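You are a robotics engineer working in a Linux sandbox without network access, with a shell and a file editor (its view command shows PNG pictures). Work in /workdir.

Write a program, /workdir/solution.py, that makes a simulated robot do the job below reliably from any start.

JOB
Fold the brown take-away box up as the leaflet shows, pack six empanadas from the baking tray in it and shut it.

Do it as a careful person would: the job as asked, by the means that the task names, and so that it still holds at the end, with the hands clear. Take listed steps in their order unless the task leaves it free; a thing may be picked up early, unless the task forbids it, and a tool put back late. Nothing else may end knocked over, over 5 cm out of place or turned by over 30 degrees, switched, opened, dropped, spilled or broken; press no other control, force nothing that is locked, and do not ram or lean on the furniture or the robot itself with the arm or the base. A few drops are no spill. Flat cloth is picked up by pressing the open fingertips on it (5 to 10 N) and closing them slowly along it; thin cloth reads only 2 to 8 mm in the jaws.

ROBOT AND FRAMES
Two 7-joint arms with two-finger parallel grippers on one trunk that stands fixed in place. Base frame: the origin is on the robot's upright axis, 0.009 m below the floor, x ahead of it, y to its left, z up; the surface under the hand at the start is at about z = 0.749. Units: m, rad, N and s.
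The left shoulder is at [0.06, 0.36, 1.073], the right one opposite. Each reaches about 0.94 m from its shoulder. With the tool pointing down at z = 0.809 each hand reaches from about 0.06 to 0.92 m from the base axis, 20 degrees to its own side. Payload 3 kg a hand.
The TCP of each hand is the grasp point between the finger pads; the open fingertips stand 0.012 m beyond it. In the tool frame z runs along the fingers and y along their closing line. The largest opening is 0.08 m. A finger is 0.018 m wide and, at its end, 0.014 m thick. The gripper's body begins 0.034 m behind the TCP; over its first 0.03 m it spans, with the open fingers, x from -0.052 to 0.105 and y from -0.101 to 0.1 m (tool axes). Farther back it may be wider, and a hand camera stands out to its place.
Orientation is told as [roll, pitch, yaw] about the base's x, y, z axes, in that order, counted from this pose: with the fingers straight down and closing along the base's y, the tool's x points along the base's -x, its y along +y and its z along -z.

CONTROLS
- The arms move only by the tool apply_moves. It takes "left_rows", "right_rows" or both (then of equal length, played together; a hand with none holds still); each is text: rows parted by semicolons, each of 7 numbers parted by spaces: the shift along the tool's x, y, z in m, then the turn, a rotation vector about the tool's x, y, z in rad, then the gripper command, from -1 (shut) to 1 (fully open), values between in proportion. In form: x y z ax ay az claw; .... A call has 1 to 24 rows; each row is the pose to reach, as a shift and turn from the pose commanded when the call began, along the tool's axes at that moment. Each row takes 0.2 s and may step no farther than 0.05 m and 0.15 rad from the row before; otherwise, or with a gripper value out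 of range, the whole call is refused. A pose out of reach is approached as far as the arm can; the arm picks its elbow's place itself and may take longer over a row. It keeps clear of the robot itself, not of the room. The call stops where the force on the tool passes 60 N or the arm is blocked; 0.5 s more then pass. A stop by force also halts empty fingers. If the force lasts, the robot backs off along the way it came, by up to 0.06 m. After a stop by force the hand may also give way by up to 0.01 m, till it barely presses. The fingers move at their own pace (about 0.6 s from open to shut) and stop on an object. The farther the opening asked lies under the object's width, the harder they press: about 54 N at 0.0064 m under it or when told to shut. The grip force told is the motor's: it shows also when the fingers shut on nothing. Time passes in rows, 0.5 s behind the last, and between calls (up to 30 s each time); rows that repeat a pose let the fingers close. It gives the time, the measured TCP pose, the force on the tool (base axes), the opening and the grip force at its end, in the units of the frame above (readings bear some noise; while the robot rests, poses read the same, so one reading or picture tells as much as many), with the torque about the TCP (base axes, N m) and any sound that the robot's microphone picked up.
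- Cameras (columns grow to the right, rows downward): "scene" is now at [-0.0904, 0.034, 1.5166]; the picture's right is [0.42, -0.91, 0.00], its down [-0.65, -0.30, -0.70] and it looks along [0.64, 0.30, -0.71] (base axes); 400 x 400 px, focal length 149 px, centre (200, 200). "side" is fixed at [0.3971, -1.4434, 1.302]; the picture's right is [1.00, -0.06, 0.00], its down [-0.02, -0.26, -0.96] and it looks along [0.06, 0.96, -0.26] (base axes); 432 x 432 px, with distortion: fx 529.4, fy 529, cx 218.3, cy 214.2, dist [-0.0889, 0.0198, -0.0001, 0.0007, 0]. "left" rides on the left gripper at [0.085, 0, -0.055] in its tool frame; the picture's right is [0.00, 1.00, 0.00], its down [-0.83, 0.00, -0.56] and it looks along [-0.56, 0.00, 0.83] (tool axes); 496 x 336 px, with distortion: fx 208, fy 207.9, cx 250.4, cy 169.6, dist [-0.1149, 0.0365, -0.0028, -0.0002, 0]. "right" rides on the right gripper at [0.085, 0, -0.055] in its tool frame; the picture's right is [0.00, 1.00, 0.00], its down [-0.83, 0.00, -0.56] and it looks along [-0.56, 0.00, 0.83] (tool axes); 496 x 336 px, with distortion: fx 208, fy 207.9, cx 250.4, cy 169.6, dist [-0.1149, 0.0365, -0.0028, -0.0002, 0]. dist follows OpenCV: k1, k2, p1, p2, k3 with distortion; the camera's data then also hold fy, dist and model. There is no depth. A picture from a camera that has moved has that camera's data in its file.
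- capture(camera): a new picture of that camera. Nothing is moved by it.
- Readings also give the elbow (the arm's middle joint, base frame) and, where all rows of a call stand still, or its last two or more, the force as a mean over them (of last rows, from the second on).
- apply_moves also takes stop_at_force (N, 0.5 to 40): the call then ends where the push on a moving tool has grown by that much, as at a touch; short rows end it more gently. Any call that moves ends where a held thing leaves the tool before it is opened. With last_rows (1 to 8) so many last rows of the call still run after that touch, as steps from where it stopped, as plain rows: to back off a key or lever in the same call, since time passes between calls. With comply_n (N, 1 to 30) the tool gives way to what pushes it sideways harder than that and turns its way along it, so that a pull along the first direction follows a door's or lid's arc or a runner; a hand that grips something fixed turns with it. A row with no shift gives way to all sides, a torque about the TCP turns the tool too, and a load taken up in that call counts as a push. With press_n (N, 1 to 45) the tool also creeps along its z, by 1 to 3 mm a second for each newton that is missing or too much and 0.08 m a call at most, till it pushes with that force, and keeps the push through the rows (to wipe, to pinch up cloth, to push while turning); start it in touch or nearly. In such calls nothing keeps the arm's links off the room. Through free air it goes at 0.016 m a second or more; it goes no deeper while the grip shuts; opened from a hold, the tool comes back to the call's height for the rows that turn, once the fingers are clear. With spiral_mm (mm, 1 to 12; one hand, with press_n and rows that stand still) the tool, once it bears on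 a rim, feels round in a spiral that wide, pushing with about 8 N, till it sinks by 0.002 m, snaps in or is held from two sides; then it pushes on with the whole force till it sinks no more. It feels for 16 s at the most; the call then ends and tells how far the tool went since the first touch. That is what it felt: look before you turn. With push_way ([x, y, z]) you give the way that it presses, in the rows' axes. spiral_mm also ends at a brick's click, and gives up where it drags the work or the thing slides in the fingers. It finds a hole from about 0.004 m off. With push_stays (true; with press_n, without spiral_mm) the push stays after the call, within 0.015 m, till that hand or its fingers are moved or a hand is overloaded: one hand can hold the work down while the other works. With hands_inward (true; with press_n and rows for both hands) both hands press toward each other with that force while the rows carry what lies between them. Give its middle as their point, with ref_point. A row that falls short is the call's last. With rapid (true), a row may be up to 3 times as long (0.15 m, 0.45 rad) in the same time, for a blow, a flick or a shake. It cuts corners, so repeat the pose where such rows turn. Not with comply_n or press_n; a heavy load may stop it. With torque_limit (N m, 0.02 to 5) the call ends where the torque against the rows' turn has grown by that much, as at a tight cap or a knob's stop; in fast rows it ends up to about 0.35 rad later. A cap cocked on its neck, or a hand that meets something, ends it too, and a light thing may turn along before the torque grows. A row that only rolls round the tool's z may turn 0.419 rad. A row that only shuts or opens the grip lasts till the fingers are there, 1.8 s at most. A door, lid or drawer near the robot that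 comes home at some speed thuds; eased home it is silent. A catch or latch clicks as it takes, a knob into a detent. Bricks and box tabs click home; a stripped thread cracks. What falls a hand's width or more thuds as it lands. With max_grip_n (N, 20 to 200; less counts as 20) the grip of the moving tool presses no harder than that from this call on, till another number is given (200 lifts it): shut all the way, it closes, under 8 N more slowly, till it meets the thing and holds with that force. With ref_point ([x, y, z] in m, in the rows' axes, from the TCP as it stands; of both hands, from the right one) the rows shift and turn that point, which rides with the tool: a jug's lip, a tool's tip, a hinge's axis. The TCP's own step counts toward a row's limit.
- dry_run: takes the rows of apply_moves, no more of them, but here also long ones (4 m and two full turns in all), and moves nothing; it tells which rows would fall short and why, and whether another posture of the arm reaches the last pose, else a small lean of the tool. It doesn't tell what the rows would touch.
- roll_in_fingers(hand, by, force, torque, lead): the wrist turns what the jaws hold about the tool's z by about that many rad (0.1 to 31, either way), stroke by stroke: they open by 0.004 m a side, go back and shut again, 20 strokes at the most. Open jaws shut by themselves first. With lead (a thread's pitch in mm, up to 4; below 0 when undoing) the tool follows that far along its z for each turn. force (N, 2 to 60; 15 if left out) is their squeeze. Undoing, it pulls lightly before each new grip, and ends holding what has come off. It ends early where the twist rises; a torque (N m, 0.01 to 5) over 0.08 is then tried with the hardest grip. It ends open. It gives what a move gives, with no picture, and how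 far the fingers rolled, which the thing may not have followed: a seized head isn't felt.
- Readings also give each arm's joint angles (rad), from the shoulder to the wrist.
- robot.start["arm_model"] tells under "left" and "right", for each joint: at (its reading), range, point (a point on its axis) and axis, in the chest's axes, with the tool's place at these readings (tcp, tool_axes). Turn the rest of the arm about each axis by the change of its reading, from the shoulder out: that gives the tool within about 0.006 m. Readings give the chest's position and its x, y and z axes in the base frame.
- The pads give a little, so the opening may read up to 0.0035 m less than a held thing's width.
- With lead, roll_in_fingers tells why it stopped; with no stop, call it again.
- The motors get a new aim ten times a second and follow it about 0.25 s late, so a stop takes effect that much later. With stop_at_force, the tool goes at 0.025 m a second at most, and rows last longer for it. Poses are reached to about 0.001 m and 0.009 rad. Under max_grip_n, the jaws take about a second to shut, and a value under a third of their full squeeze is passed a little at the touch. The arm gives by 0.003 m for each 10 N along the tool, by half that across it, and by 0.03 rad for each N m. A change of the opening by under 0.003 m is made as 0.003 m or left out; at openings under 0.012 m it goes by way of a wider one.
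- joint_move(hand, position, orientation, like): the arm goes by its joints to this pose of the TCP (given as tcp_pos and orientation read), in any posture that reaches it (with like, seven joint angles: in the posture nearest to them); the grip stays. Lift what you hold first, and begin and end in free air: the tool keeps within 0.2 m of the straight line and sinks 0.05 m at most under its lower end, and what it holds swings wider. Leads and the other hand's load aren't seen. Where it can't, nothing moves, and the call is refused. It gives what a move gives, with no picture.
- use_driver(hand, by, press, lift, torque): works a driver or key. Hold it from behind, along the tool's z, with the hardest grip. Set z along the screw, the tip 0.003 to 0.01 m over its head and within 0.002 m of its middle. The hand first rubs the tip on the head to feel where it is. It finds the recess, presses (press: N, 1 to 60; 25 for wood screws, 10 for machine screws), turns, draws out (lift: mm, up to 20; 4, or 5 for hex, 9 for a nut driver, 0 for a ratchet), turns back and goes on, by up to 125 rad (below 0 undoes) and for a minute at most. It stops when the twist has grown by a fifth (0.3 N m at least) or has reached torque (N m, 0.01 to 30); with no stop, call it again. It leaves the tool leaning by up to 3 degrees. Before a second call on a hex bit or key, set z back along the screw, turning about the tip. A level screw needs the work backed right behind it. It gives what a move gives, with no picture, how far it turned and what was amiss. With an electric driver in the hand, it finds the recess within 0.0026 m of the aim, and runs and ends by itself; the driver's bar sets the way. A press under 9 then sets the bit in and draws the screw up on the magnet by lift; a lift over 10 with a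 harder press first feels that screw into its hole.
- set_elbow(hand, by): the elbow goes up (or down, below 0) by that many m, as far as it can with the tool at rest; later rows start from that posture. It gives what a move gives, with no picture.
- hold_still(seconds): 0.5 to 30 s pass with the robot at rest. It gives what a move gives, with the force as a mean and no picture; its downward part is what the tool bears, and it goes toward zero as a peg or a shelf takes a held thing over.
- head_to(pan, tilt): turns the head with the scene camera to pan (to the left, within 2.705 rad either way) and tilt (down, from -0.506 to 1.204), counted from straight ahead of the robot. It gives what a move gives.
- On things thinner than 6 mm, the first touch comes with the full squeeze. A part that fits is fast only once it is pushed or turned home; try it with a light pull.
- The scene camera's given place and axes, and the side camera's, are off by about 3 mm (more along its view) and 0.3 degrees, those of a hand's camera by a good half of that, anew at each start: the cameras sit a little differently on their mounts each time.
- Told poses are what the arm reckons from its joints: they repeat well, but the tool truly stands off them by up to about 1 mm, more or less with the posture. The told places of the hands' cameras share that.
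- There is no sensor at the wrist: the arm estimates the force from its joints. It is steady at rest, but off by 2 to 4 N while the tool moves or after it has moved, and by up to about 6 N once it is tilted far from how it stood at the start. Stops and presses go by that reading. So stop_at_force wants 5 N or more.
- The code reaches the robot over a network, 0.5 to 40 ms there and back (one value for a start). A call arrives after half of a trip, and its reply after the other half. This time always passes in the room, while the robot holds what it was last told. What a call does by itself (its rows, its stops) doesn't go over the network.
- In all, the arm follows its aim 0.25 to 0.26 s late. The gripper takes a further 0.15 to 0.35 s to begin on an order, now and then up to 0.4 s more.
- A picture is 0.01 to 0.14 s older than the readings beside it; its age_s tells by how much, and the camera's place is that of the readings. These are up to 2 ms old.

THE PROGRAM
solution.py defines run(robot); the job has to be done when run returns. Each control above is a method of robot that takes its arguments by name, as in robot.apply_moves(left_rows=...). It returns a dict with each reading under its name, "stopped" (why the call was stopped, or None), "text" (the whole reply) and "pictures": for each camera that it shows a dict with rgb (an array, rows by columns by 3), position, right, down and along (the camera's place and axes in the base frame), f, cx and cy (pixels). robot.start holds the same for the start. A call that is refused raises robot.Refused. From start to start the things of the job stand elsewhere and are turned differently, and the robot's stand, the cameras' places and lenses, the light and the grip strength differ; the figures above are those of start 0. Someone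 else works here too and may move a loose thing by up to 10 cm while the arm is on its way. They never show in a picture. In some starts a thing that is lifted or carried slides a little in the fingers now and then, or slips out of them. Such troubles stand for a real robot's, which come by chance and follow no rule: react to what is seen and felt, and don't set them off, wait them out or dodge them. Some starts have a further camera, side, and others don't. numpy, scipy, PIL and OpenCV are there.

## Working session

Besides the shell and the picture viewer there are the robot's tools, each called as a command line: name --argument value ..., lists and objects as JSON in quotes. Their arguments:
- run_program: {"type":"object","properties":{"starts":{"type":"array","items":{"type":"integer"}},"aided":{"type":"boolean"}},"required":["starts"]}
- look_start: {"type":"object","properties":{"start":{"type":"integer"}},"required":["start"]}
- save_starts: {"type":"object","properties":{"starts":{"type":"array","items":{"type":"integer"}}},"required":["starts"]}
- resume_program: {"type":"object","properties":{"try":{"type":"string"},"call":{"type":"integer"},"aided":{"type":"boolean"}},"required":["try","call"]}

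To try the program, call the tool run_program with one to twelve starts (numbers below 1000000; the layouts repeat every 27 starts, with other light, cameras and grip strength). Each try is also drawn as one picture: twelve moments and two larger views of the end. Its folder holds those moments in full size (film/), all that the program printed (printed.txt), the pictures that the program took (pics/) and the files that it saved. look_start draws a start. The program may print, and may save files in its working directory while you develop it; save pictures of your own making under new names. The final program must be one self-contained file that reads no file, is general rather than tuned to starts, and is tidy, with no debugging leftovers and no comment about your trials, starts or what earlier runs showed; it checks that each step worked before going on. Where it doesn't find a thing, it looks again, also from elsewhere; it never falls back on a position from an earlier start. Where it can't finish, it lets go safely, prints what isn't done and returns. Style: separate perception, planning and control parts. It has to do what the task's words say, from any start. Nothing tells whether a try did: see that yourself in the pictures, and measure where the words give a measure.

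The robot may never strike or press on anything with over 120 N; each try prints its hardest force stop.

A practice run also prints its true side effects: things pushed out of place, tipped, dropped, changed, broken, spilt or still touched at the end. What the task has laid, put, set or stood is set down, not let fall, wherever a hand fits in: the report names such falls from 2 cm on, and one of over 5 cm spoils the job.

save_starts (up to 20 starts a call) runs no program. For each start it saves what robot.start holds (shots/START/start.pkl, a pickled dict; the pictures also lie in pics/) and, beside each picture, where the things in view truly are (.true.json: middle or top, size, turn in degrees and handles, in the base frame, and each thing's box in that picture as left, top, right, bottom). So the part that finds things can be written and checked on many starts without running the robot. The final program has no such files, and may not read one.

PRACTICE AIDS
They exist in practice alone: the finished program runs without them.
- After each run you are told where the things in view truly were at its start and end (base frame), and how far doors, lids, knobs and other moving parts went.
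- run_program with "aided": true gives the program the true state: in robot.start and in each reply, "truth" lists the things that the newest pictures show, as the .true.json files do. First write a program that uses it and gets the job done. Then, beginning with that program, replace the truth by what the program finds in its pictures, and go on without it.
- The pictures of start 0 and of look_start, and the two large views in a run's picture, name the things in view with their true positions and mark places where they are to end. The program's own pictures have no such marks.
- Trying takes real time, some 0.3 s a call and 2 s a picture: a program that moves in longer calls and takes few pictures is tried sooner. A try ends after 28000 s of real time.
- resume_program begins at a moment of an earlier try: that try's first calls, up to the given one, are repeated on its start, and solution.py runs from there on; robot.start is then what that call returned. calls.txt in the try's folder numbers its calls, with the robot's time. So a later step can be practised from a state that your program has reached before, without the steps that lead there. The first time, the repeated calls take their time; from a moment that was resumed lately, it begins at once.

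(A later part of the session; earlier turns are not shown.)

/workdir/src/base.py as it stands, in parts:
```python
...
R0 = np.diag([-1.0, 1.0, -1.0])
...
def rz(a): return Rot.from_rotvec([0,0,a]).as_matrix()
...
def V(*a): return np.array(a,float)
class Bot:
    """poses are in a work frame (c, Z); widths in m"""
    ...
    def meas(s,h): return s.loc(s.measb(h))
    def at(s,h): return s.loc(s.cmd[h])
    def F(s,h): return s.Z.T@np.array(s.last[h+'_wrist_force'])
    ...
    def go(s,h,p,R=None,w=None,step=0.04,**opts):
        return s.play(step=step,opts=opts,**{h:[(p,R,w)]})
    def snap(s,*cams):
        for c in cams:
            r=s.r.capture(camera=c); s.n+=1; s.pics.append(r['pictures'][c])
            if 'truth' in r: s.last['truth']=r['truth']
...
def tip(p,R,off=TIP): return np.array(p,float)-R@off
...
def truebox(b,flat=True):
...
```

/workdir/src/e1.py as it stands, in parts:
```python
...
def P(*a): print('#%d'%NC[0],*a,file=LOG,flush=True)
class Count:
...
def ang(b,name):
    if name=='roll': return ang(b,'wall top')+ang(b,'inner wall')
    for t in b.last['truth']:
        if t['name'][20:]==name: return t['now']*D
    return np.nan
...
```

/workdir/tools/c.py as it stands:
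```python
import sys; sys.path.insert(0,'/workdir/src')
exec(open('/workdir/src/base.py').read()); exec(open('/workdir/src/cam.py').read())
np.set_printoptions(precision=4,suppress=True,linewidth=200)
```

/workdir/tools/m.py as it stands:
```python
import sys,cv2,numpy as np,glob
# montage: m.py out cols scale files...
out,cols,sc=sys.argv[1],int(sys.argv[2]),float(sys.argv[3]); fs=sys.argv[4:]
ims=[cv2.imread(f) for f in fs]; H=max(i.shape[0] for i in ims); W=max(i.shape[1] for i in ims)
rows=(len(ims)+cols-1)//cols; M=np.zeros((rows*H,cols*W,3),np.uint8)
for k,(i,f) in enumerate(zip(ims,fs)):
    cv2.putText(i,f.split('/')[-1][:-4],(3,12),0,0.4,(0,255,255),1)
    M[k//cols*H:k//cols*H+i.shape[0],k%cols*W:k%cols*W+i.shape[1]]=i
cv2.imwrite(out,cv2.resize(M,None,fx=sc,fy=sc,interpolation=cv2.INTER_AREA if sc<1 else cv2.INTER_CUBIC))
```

```bash
cd /workdir; R=$(ls -d runs/*|tail -1); cat $R/log.txt | sed 's/\(WT\|IW\|FW\|RS\|LS\|RFE\)=[0-9]* //g'
```

```text
#593 start tip[ -0.  17. 104.] lidpiv[   0. -106.   53.] FL[ 2.  0. -1.] F [0 0 1] L=73 LF=88 LLW=93 RLW=90 BW=90 LBE=90 RBE=90 box[0 0 1] y-175 t0 
#595 left 103 tip[ -0.  17. 104.] lidpiv[   0. -105.   53.] FL[1. 1. 1.] F [ 0 -1  0] LF=88 L=73 LLW=93 RLW=90 BW=90 RBE=90 LBE=90 box[0 1 1] y-175 t0 
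#596 left 99 tip[ -0.  17. 104.] lidpiv[   0. -105.   53.] FL[ 0. -0.  1.] F [ 0 -1  0] LF=89 L=73 LLW=93 RLW=90 BW=90 RBE=90 LBE=90 box[1 1 1] y-175 t0 
#597 left 95 tip[ -0.  17. 104.] lidpiv[   0. -105.   53.] FL[3. 2. 0.] F [ 1 -1  0] LF=96 L=73 LLW=93 RLW=90 BW=90 RBE=90 LBE=90 box[1 1 1] y-175 t0 
#598 left 91 tip[ -0.  17. 104.] lidpiv[   0. -105.   53.] FL[2. 2. 0.] F [ 1 -2  0] LF=104 L=74 LLW=93 RLW=90 BW=90 RBE=90 LBE=90 box[1 1 1] y-175 t0 
#599 (0, -8) tip[-0. 17. 95.] lidpiv[  -0. -108.   53.] FL[2. 2. 0.] F [ 0 -1  2] LF=100 L=77 LLW=93 RLW=90 BW=90 RBE=90 LBE=90 box[ 0 -2  1] y-175 t0 
#600 (0, -6) tip[-0. 17. 89.] lidpiv[  -0. -109.   53.] FL[2. 2. 0.] F [ 1 -1  1] LF=95 L=80 LLW=93 RLW=90 BW=90 RBE=90 LBE=90 box[ 0 -3  1] y-175 t0 
#601 (0, -6) tip[-0. 17. 84.] lidpiv[  -0. -110.   53.] FL[ 2.  1. -0.] F [ 0 -1  2] L=84 LF=94 LLW=93 RLW=90 BW=89 RBE=90 LBE=90 box[ 0 -4  1] y-175 t0 
#602 (0, -8) tip[-0. 17. 75.] lidpiv[  -0. -111.   53.] FL[ 2. -0. -0.] F [ 0 -1  1] L=88 LF=92 LLW=93 RLW=90 BW=89 RBE=90 LBE=90 box[ 0 -4  1] y-175 t0 
#603 (0, -8) tip[-0. 18. 73.] lidpiv[  -0. -110.   53.] FL[ 2.  0. -0.] F [-3  0 12] L=88 LF=92 LLW=93 RLW=90 BW=90 RBE=90 LBE=90 box[ 0 -4  1] y-175 t0 
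#604 (0, -6) tip[ 0. 18. 72.] lidpiv[   1. -110.   53.] FL[ 2.  0. -0.] F [-4 -1 21] L=88 LF=92 RLW=90 LLW=92 BW=90 RBE=90 LBE=90 box[ 0 -4  1] y-175 t0 
#608 off tip[-0. 17. 91.] lidpiv[   1. -113.   53.] FL[1. 1. 1.] F [ 0  0 -2] L=89 LF=90 RLW=90 LLW=89 BW=87 box[ 0 -5  1] y-175 t0 
#609 off tip[ -1.   7. 131.] lidpiv[   1. -113.   53.] FL[1. 1. 1.] F [ 0  0 -3] L=89 LF=90 RLW=90 LLW=89 BW=87 box[ 0 -5  1] y-175 t0 
```

```bash
cd /workdir; cat src/base.py src/e1.py > solution.py; cat >> solution.py <<'EOF'
def run(robot):
    b=Bot(Count(robot,610)); h='right'
    b.c=V(0.554,-0.0455,0.7487); b.Z=rz(10.7*D); truebox(b,False)
    def rp(tag):
        P(tag,'z%.1f'%(b.meas(h)[0][2]*1e3-12),np.round(b.F(h)),*['%s %.1f'%(n,ang(b,n)/D) for n in ('lid','back wall','lid flap','left lid wing')],*[l for l in b.last['text'].split('\n') if 'heard' in l])
    rp('start'); b.last=b.r.hold_still(seconds=30); rp('30s')
    R=rz(90*D)@R0
    b.go(h,tip((0,0.08,0.1),R),R)
    for z in (68,62,58,55,52,49,46,43,40):
        b.go(h,tip((0,0.08,z/1e3),R),step=0.003); rp('press %d'%z)
        if abs(b.F(h)[2])>25: break
    b.last=b.r.hold_still(seconds=20); rp('held')
    b.go(h,b.at(h)[0]+[0,0,0.04],step=0.005); rp('off')
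    b.go(h,b.at(h)[0]+[0,-0.01,0.04],step=0.01); b.last=b.r.hold_still(seconds=30); rp('30s'); b.snap('left','right')
EOF
```

```text
(no output)
```

resume_program --try "042_start13" --call 610 --aided true

```text
start 13: the program ran to its end; ended at 1036 s after 17 calls; force stops 0; side effects: empanada was let fall 4 cm into its place; picture: runs/043_start13/film.png
truly, at the start (base frame, m): brown take-away box middle [0.554, -0.045, 0.75], turned -169.0 degrees; empanada middle [0.682, 0.27, 0.764], turned 123.0 degrees; brown take-away box inside top [0.554, -0.047, 0.751], turned -169.0 degrees; empanada middle [0.628, 0.495, 0.764], turned 129.0 degrees; empanada middle [0.558, 0.446, 0.764], turned 122.0 degrees; empanada middle [0.752, 0.319, 0.764], turned 128.0 degrees; empanada middle [0.62, 0.358, 0.764], turned 127.0 degrees; empanada middle [0.69, 0.407, 0.764], turned 120.0 degrees; brown take-away box front wall middle [0.529, 0.084, 0.75], turned to -0.0 degrees (shut 90.0, open 0.0); brown take-away box right side middle [0.424, -0.07, 0.75], turned to 0.0 degrees (shut 90.0, open 0.0); brown take-away box right front ear middle [0.399, 0.06, 0.75], turned to -0.0 degrees (shut 90.0, open 0.0); brown take-away box wall top middle [0.524, 0.113, 0.75], turned to -0.0 degrees (shut 90.0, open 0.0); brown take-away box inner wall middle [0.518, 0.141, 0.75], turned to -0.0 degrees (shut 90.0, open 0.0); brown take-away box left side middle [0.684, -0.021, 0.75], turned to 0.0 degrees (shut 90.0, open 0.0); brown take-away box back wall middle [0.578, -0.175, 0.75], turned to -0.0 degrees (shut 90.0, open 0.0); brown take-away box left front ear middle [0.659, 0.109, 0.75], turned to -0.0 degrees (shut 90.0, open 0.0)
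truly, at the end (base frame, m): brown take-away box inside top [0.545, -0.006, 0.751], turned -175.0 degrees; empanada middle [0.628, 0.495, 0.764], turned 129.0 degrees; empanada middle [0.69, 0.407, 0.764], turned 120.0 degrees; empanada middle [0.558, 0.446, 0.764], turned 122.0 degrees; brown take-away box wall top middle [0.535, 0.098, 0.802], turned to 88.8 degrees (shut 90.0, open 0.0); brown take-away box lid flap middle [0.536, 0.09, 0.781], turned to 87.8 degrees (shut 90.0, open 0.0); brown take-away box inner wall middle [0.536, 0.094, 0.777], turned to 90.4 degrees (shut 90.0, open 0.0); brown take-away box lid middle [0.545, -0.011, 0.803], turned to 92.0 degrees (shut 90.0, open 0.0); brown take-away box front wall middle [0.535, 0.101, 0.776], turned to 89.5 degrees (shut 90.0, open 0.0); brown take-away box left lid wing middle [0.647, 0.002, 0.782], turned to 88.8 degrees (shut 90.0, open 0.0); brown take-away box right lid wing middle [0.443, -0.016, 0.782], turned to 90.0 degrees (shut 90.0, open 0.0); brown take-away box left side middle [0.65, 0.004, 0.776], turned to 89.5 degrees (shut 90.0, open 0.0); brown take-away box right side middle [0.439, -0.014, 0.776], turned to 90.1 degrees (shut 90.0, open 0.0); brown take-away box back wall middle [0.554, -0.111, 0.776], turned to 87.6 degrees (shut 90.0, open 0.0); baking tray middle [0.654, 0.382, 0.753], turned -145.0 degrees; box leaflet middle [0.905, -0.078, 0.881], turned -78.0 degrees
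truly, parts that move: brown take-away box front wall turns from 90 (shut) to 0 (open) degrees: -0 at the start, -0 to 89.5 on the way, 89.5 at the end; brown take-away box right side turns from 90 (shut) to 0 (open) degrees: 0 at the start, 0 to 90.2 on the way, 90.1 at the end; brown take-away box right front ear turns from 90 (shut) to 0 (open) degrees: -0 at the start, -0 to -0 on the way, -0 at the end; brown take-away box wall top turns from 90 (shut) to 0 (open) degrees: -0 at the start, -0 to 88.8 on the way, 88.8 at the end; brown take-away box inner wall turns from 90 (shut) to 0 (open) degrees: -0 at the start, -0 to 90.4 on the way, 90.4 at the end; brown take-away box left side turns from 90 (shut) to 0 (open) degrees: 0 at the start, 0 to 89.5 on the way, 89.5 at the end; brown take-away box back wall turns from 90 (shut) to 0 (open) degrees: -0 at the start, -0 to 90.5 on the way, 87.6 at the end; brown take-away box left front ear turns from 90 (shut) to 0 (open) degrees: -0 at the start, -0 to -0 on the way, -0 at the end
```

```bash
cd /workdir; R=$(ls -d runs/*|tail -1); cat $R/log.txt;  python3 tools/m.py v/a.png 3 0.9 $(ls $R/pics/*.png | tail -3)
```

```text
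#610 start z119.2 [-0. -0. -3.] lid 88.7 back wall 87.4 lid flap 90.1 left lid wing 88.8
#611 30s z119.3 [-0. -0. -3.] lid 88.7 back wall 87.4 lid flap 90.1 left lid wing 88.8
#613 press 68 z67.9 [ 1. -1.  1.] lid 88.8 back wall 87.4 lid flap 90.0 left lid wing 88.8
#614 press 62 z62.3 [ 1. -1.  1.] lid 90.3 back wall 87.5 lid flap 89.0 left lid wing 88.8
#615 press 58 z58.7 [ 2. -1.  0.] lid 91.3 back wall 87.7 lid flap 88.4 left lid wing 88.8
#616 press 55 z55.3 [ 1. -1. -0.] lid 92.1 back wall 87.8 lid flap 88.1 left lid wing 88.8
#617 press 52 z52.3 [ 0. -1.  1.] lid 92.9 back wall 88.1 lid flap 88.1 left lid wing 88.8
#618 press 49 z49.4 [ 0. -0.  1.] lid 93.4 back wall 88.4 lid flap 88.1 left lid wing 88.8
#619 press 46 z49.2 [-1. -1.  6.] lid 93.2 back wall 88.6 lid flap 88.3 left lid wing 88.8
#620 press 43 z49.1 [-3. -1. 12.] lid 93.2 back wall 88.6 lid flap 88.3 left lid wing 88.8
#621 press 40 z49.2 [-5. -1. 18.] lid 92.1 back wall 89.7 lid flap 89.6 left lid wing 88.8
#622 held z49.2 [-4. -1. 18.] lid 92.1 back wall 89.7 lid flap 89.4 left lid wing 88.8
#623 off z80.1 [ 1. -1. -3.] lid 92.0 back wall 87.6 lid flap 87.8 left lid wing 88.8
#625 30s z120.1 [ 0. -0. -2.] lid 92.0 back wall 87.6 lid flap 87.8 left lid wing 88.8
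```

View /workdir/v/a.png

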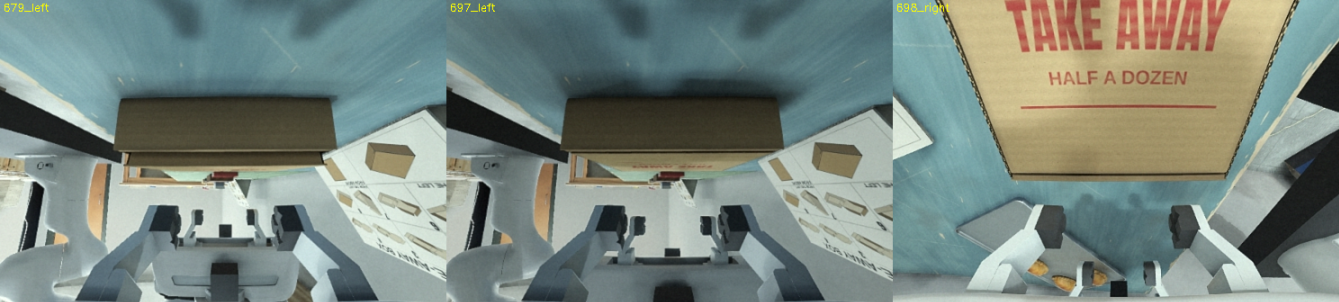

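```bash
cd /workdir
cat tools/lay.py; python3 - <<'EOF'
import json,glob,numpy as np
for n in range(27):
    T={}
    E={}
    for f in glob.glob(f'/workdir/shots/{n}/pics/*.true.json'):
        d=json.load(open(f))
        for t in d:
            if t['name']=='empanada': E[tuple(t['centre'])]=t
            else: T[t['name']]=t
    b=T.get('brown take-away box') or T['brown take-away box inside']; c=np.array(b.get('centre',b.get('top'))); y=np.radians(b['yaw']+180); R=np.array([[np.cos(y),-np.sin(y)],[np.sin(y),np.cos(y)]])
    w=lambda a:(a+180)%360-180
    def rel(t): return '%s y%.0f'%(np.round((np.array(t['centre'][:2])-c[:2])@R*1e3).astype(int),w(t['yaw']-b['yaw']-180)) if t else '-'
    dl=[np.linalg.norm(np.array(k[:2])-[0.06,0.36]) for k in E]
    print(n,c[:2],w(b['yaw']+180),'leaf',rel(T.get('box leaflet')),'tray',rel(T.get('baking tray')),len(E),'dmax %.2f'%max(dl+[0]),'ey',[int(w(t['yaw']-b['yaw']-180)) for t in E.values()][:2],[k for k in T if not k.startswith('brown') and k not in('box leaflet','baking tray')])
print(T.get('box leaflet'))
EOF
```

```text
exec(open('/workdir/tools/c.py').read())
import json
s=0.004
xs=np.arange(1.25,-0.05,-s); ys=np.arange(1.0,-0.95,-s)
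Y,X=np.meshgrid(ys,xs)
ims=[]
px=lambda x,y:(int((ys[0]-y)/s),int((xs[0]-x)/s))
for k in range(27):
    d=pickle.load(open(f'/workdir/shots/{k}/start.pkl','rb'))
    T=json.load(open(f'/workdir/shots/{k}/pics/000_scene.true.json'))['things']
    c,Z=boxframe(T)
    W=np.stack([X,Y,0*X+c[2]],-1)
    p=d['pictures']['side']
    uv=project(p,W).astype(np.float32)-0.5
    im=cv2.remap(p['rgb'],uv[...,0],uv[...,1],cv2.INTER_LINEAR)[:,:,::-1].copy()
    p=d['pictures']['scene']
    uv=project(p,W).astype(np.float32)-0.5
    im=cv2.remap(p['rgb'],uv[...,0],uv[...,1],cv2.INTER_LINEAR)[:,:,::-1].copy()
    for y,col in ((0.36,(0,0,255)),(-0.36,(0,255,0))):
        cv2.circle(im,px(0.06,y),int(0.79/s),col,1); cv2.circle(im,px(0.06,y),4,col,-1)
    o=np.array([[.158,.16],[.1,.16],[.1,.215],[-.1,.215],[-.1,.16],[-.158,.16],[-.158,-.16],[-.146,-.34],[-.085,-.405],[.085,-.405],[.146,-.34],[.158,-.16]])@Z[:2,:2].T+c[:2]
    cv2.polylines(im,[np.array([px(*q) for q in o])],True,(255,0,255),1)
    for t in T:
        if t['name']=='empanada': cv2.circle(im,px(*t['centre'][:2]),3,(0,255,255),-1)
    cv2.putText(im,str(k),(5,20),0,0.7,(0,0,255),2)
    ims.append(im)
ims.append(ims[0]*0)
cv2.imwrite('/workdir/v/a.png',np.vstack([np.hstack(ims[r*4:r*4+4]) for r in range(4)]))
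cv2.imwrite('/workdir/v/b.png',np.vstack([np.hstack(ims[r*4:r*4+4]) for r in range(4,7)]))Traceback (most recent call last):
  File "<stdin>", line 8, in <module>
TypeError: string indices must be integers, not 'str'
```

```bash
cd /workdir; cat > tools/lays.py <<'EOF'
import json,glob,numpy as np
for n in range(27):
    T={}
    E={}
    for f in glob.glob(f'/workdir/shots/{n}/pics/*.true.json'):
        d=json.load(open(f))['things']
        for t in d:
            if t['name']=='empanada': E[tuple(t['centre'])]=t
            else: T[t['name']]=t
    b=T.get('brown take-away box') or T['brown take-away box inside']; c=np.array(b.get('centre',b.get('top'))); y=np.radians(b['yaw']+180); R=np.array([[np.cos(y),-np.sin(y)],[np.sin(y),np.cos(y)]])
    w=lambda a:(a+180)%360-180
    def rel(t): return '%s y%.0f'%(np.round((np.array(t['centre'][:2])-c[:2])@R*1e3).astype(int),w(t['yaw']-b['yaw']-180)) if t else '-'
    dl=[np.linalg.norm(np.array(k[:2])-[0.06,0.36]) for k in E]
    print(n,c[:2],w(b['yaw']+180),'leaf',rel(T.get('box leaflet')),'tray',rel(T.get('baking tray')),len(E),'%.2f'%max(dl+[0]),[k for k in T if not k.startswith('brown') and k not in('box leaflet','baking tray')])
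print(T.get('box leaflet'))
EOF
python3 tools/lays.py; python3 tools/lay.py; python3 -c "
import cv2
a=cv2.imread('/workdir/v/a.png'); cv2.imwrite('/workdir/v/a.png',cv2.resize(a,None,fx=0.85,fy=0.85,interpolation=cv2.INTER_AREA))"
```

```text
0 [0.619 0.177] -17.0 leaf - tray [-281  378] y-54 6 0.60 []
1 [0.662 0.118] -23.0 leaf - tray [-191  294] y96 6 0.66 []
2 [0.598 0.103] -16.0 leaf - tray [-91 372] y-100 6 0.67 []
3 [ 0.494 -0.052] -16.0 leaf [297 -30] y-77 tray [ -8 449] y87 6 0.67 []
4 [ 0.537 -0.146] -9.0 leaf [ 314 -115] y-92 tray [  4 386] y-113 6 0.67 []
5 [0.611 0.116] -16.0 leaf - tray [-132  375] y-21 6 0.66 []
6 [ 0.631 -0.024] 2.0 leaf - tray - 6 0.81 []
7 [ 0.655 -0.059] -6.0 leaf - tray - 6 0.84 []
8 [0.597 0.127] 21.0 leaf - tray [102 352] y-109 6 0.64 []
9 [0.534 0.075] -23.0 leaf - tray - 6 0.68 []
10 [0.511 0.181] -5.0 leaf - tray [-97 347] y-77 6 0.54 []
11 [0.626 0.026] 10.0 leaf - tray [140 321] y-113 6 0.76 []
12 [ 0.526 -0.425] -44.0 leaf - tray - 6 0.90 []
13 [ 0.554 -0.045] 11.0 leaf - tray - 6 0.69 []
14 [ 0.583 -0.088] -10.0 leaf - tray - 6 0.73 []
15 [0.606 0.083] 1.0 leaf - tray [ 66 407] y87 6 0.74 []
16 [ 0.571 -0.07 ] 11.0 leaf - tray - 6 0.67 []
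17 [0.496 0.123] -24.0 leaf [328 250] y-53 tray [-99 347] y-54 6 0.62 []
18 [0.539 0.033] -18.0 leaf - tray [-55 445] y-22 6 0.68 []
19 [ 0.661 -0.086] -28.0 leaf - tray [-77 359] y71 6 0.81 []
20 [0.599 0.009] -36.0 leaf - tray [-191  315] y-50 6 0.68 []
21 [0.606 0.156] 18.0 leaf - tray [104 400] y88 6 0.68 []
22 [0.602 0.179] 11.0 leaf - tray [-59 443] y-174 6 0.55 []
23 [0.492 0.034] 16.0 leaf - tray [215 420] y-113 6 0.66 []
24 [0.603 0.078] 13.0 leaf - tray - 6 0.74 []
25 [0.614 0.123] -4.0 leaf - tray [-100  401] y-70 6 0.61 []
26 [0.566 0.131] -7.0 leaf - tray [-154  431] y125 6 0.57 []
None
```

View /workdir/v/a.png

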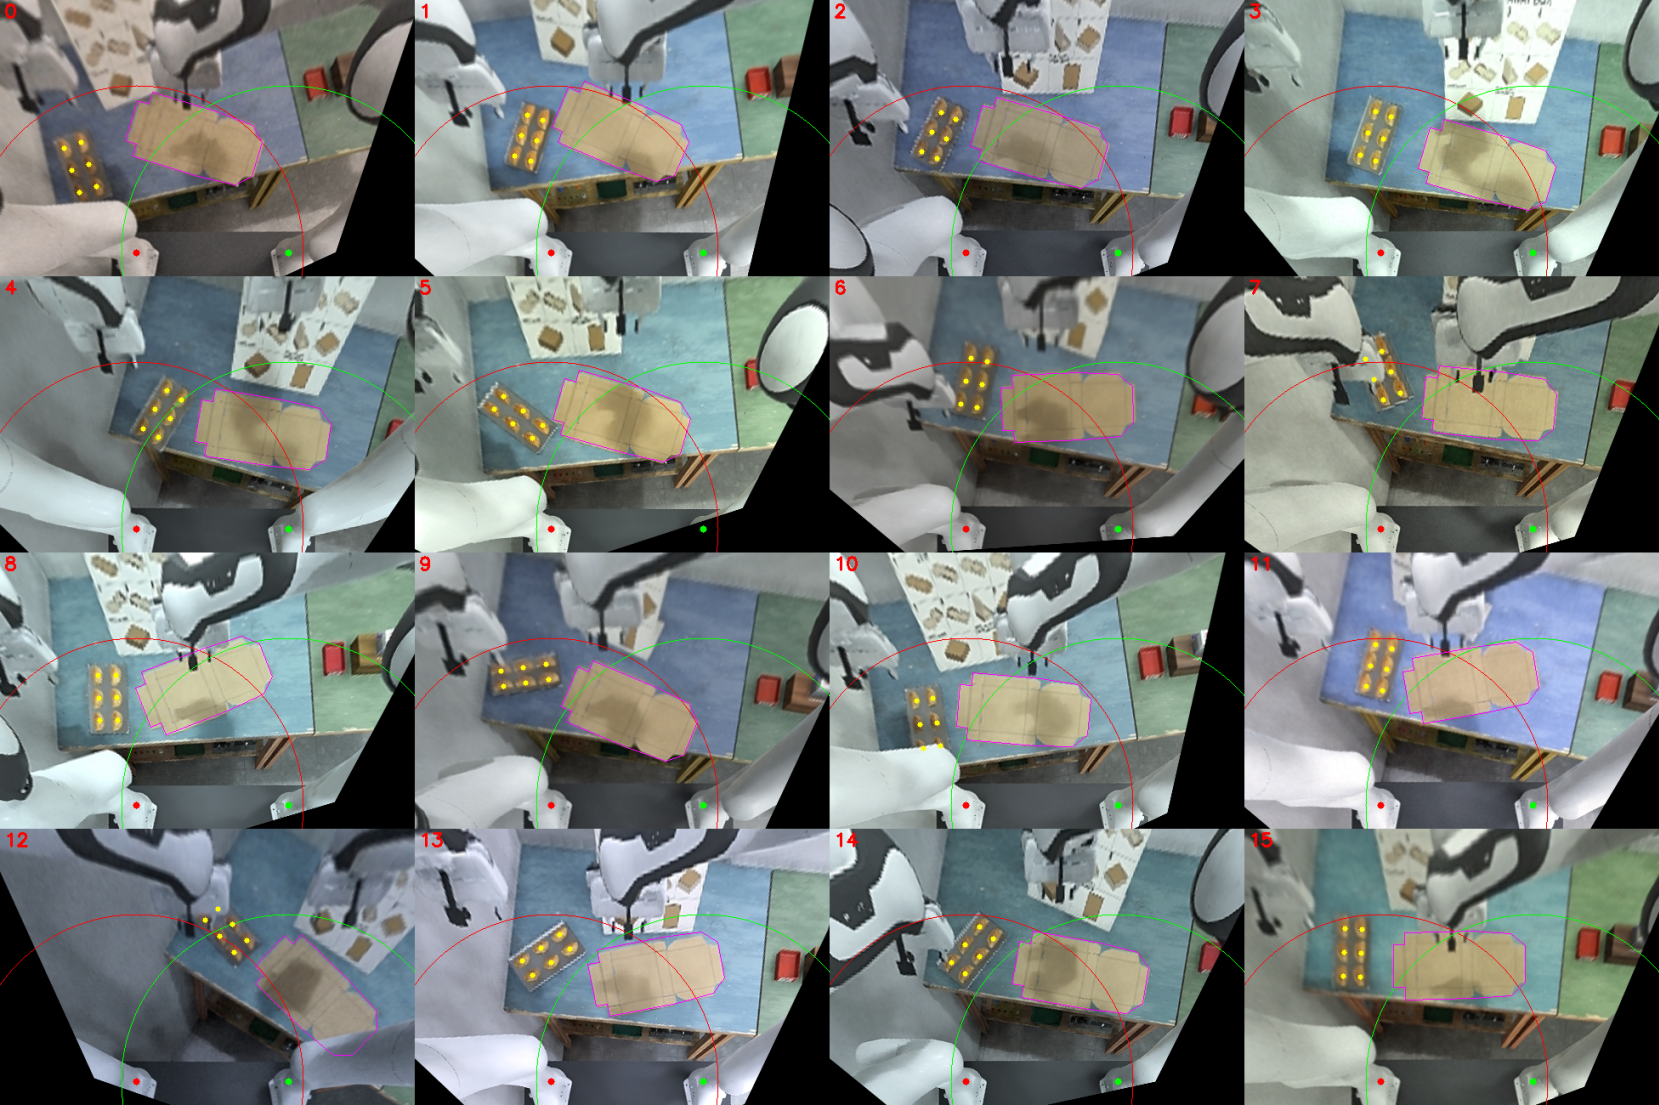

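```bash
cd /workdir; ls; ls src tools
```

```text
Run 019/020: src/e1.py Stroke.stick (0->50/55, rest 26-28) + Stroke.fold (->136, rest 79; th=clip(.6*(phi-25),th0,25)) work. First lift needs B really ON the table at squeeze (hover 0.5 mm fails).
Run 022: e1.py ear() works (152->88); B must pass side's end wider (side may be 73deg; got 30 N). Pre-crease of inner wall goes all into H3 (141->82), H2 stays 1.
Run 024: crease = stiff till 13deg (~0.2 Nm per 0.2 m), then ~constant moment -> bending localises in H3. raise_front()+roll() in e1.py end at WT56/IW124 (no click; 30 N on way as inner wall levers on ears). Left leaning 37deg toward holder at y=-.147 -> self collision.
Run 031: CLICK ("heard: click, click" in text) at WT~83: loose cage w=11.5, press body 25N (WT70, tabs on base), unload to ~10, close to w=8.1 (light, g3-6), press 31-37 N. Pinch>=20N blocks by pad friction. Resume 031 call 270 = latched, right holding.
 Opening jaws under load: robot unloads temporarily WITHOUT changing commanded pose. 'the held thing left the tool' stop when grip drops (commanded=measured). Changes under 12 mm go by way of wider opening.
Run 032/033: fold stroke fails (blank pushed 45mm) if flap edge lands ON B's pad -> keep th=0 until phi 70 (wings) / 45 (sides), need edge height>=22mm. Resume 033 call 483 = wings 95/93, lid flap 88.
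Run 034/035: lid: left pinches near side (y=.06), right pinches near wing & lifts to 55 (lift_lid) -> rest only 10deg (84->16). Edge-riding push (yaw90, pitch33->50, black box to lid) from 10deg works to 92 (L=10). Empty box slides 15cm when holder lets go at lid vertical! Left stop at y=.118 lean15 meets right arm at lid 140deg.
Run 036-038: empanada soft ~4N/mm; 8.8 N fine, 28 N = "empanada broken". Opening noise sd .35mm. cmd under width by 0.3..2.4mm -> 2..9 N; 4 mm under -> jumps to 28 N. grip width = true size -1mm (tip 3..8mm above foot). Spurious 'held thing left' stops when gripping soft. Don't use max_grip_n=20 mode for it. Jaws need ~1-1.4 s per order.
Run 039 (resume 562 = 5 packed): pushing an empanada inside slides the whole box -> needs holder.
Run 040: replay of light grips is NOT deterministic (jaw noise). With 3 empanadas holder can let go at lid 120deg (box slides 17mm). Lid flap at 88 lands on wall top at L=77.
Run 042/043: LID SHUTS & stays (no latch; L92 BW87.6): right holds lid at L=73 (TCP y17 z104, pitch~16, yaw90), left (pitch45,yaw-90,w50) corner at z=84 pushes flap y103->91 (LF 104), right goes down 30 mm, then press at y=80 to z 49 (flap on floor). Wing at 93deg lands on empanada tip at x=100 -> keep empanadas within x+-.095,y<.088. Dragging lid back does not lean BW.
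pics
runs
shots
solution.py
src
start0
tools
v
src:
base.py
cam.py
e1.py

tools:
c.py
lay.py
lays.py
m.py
ov.py
```

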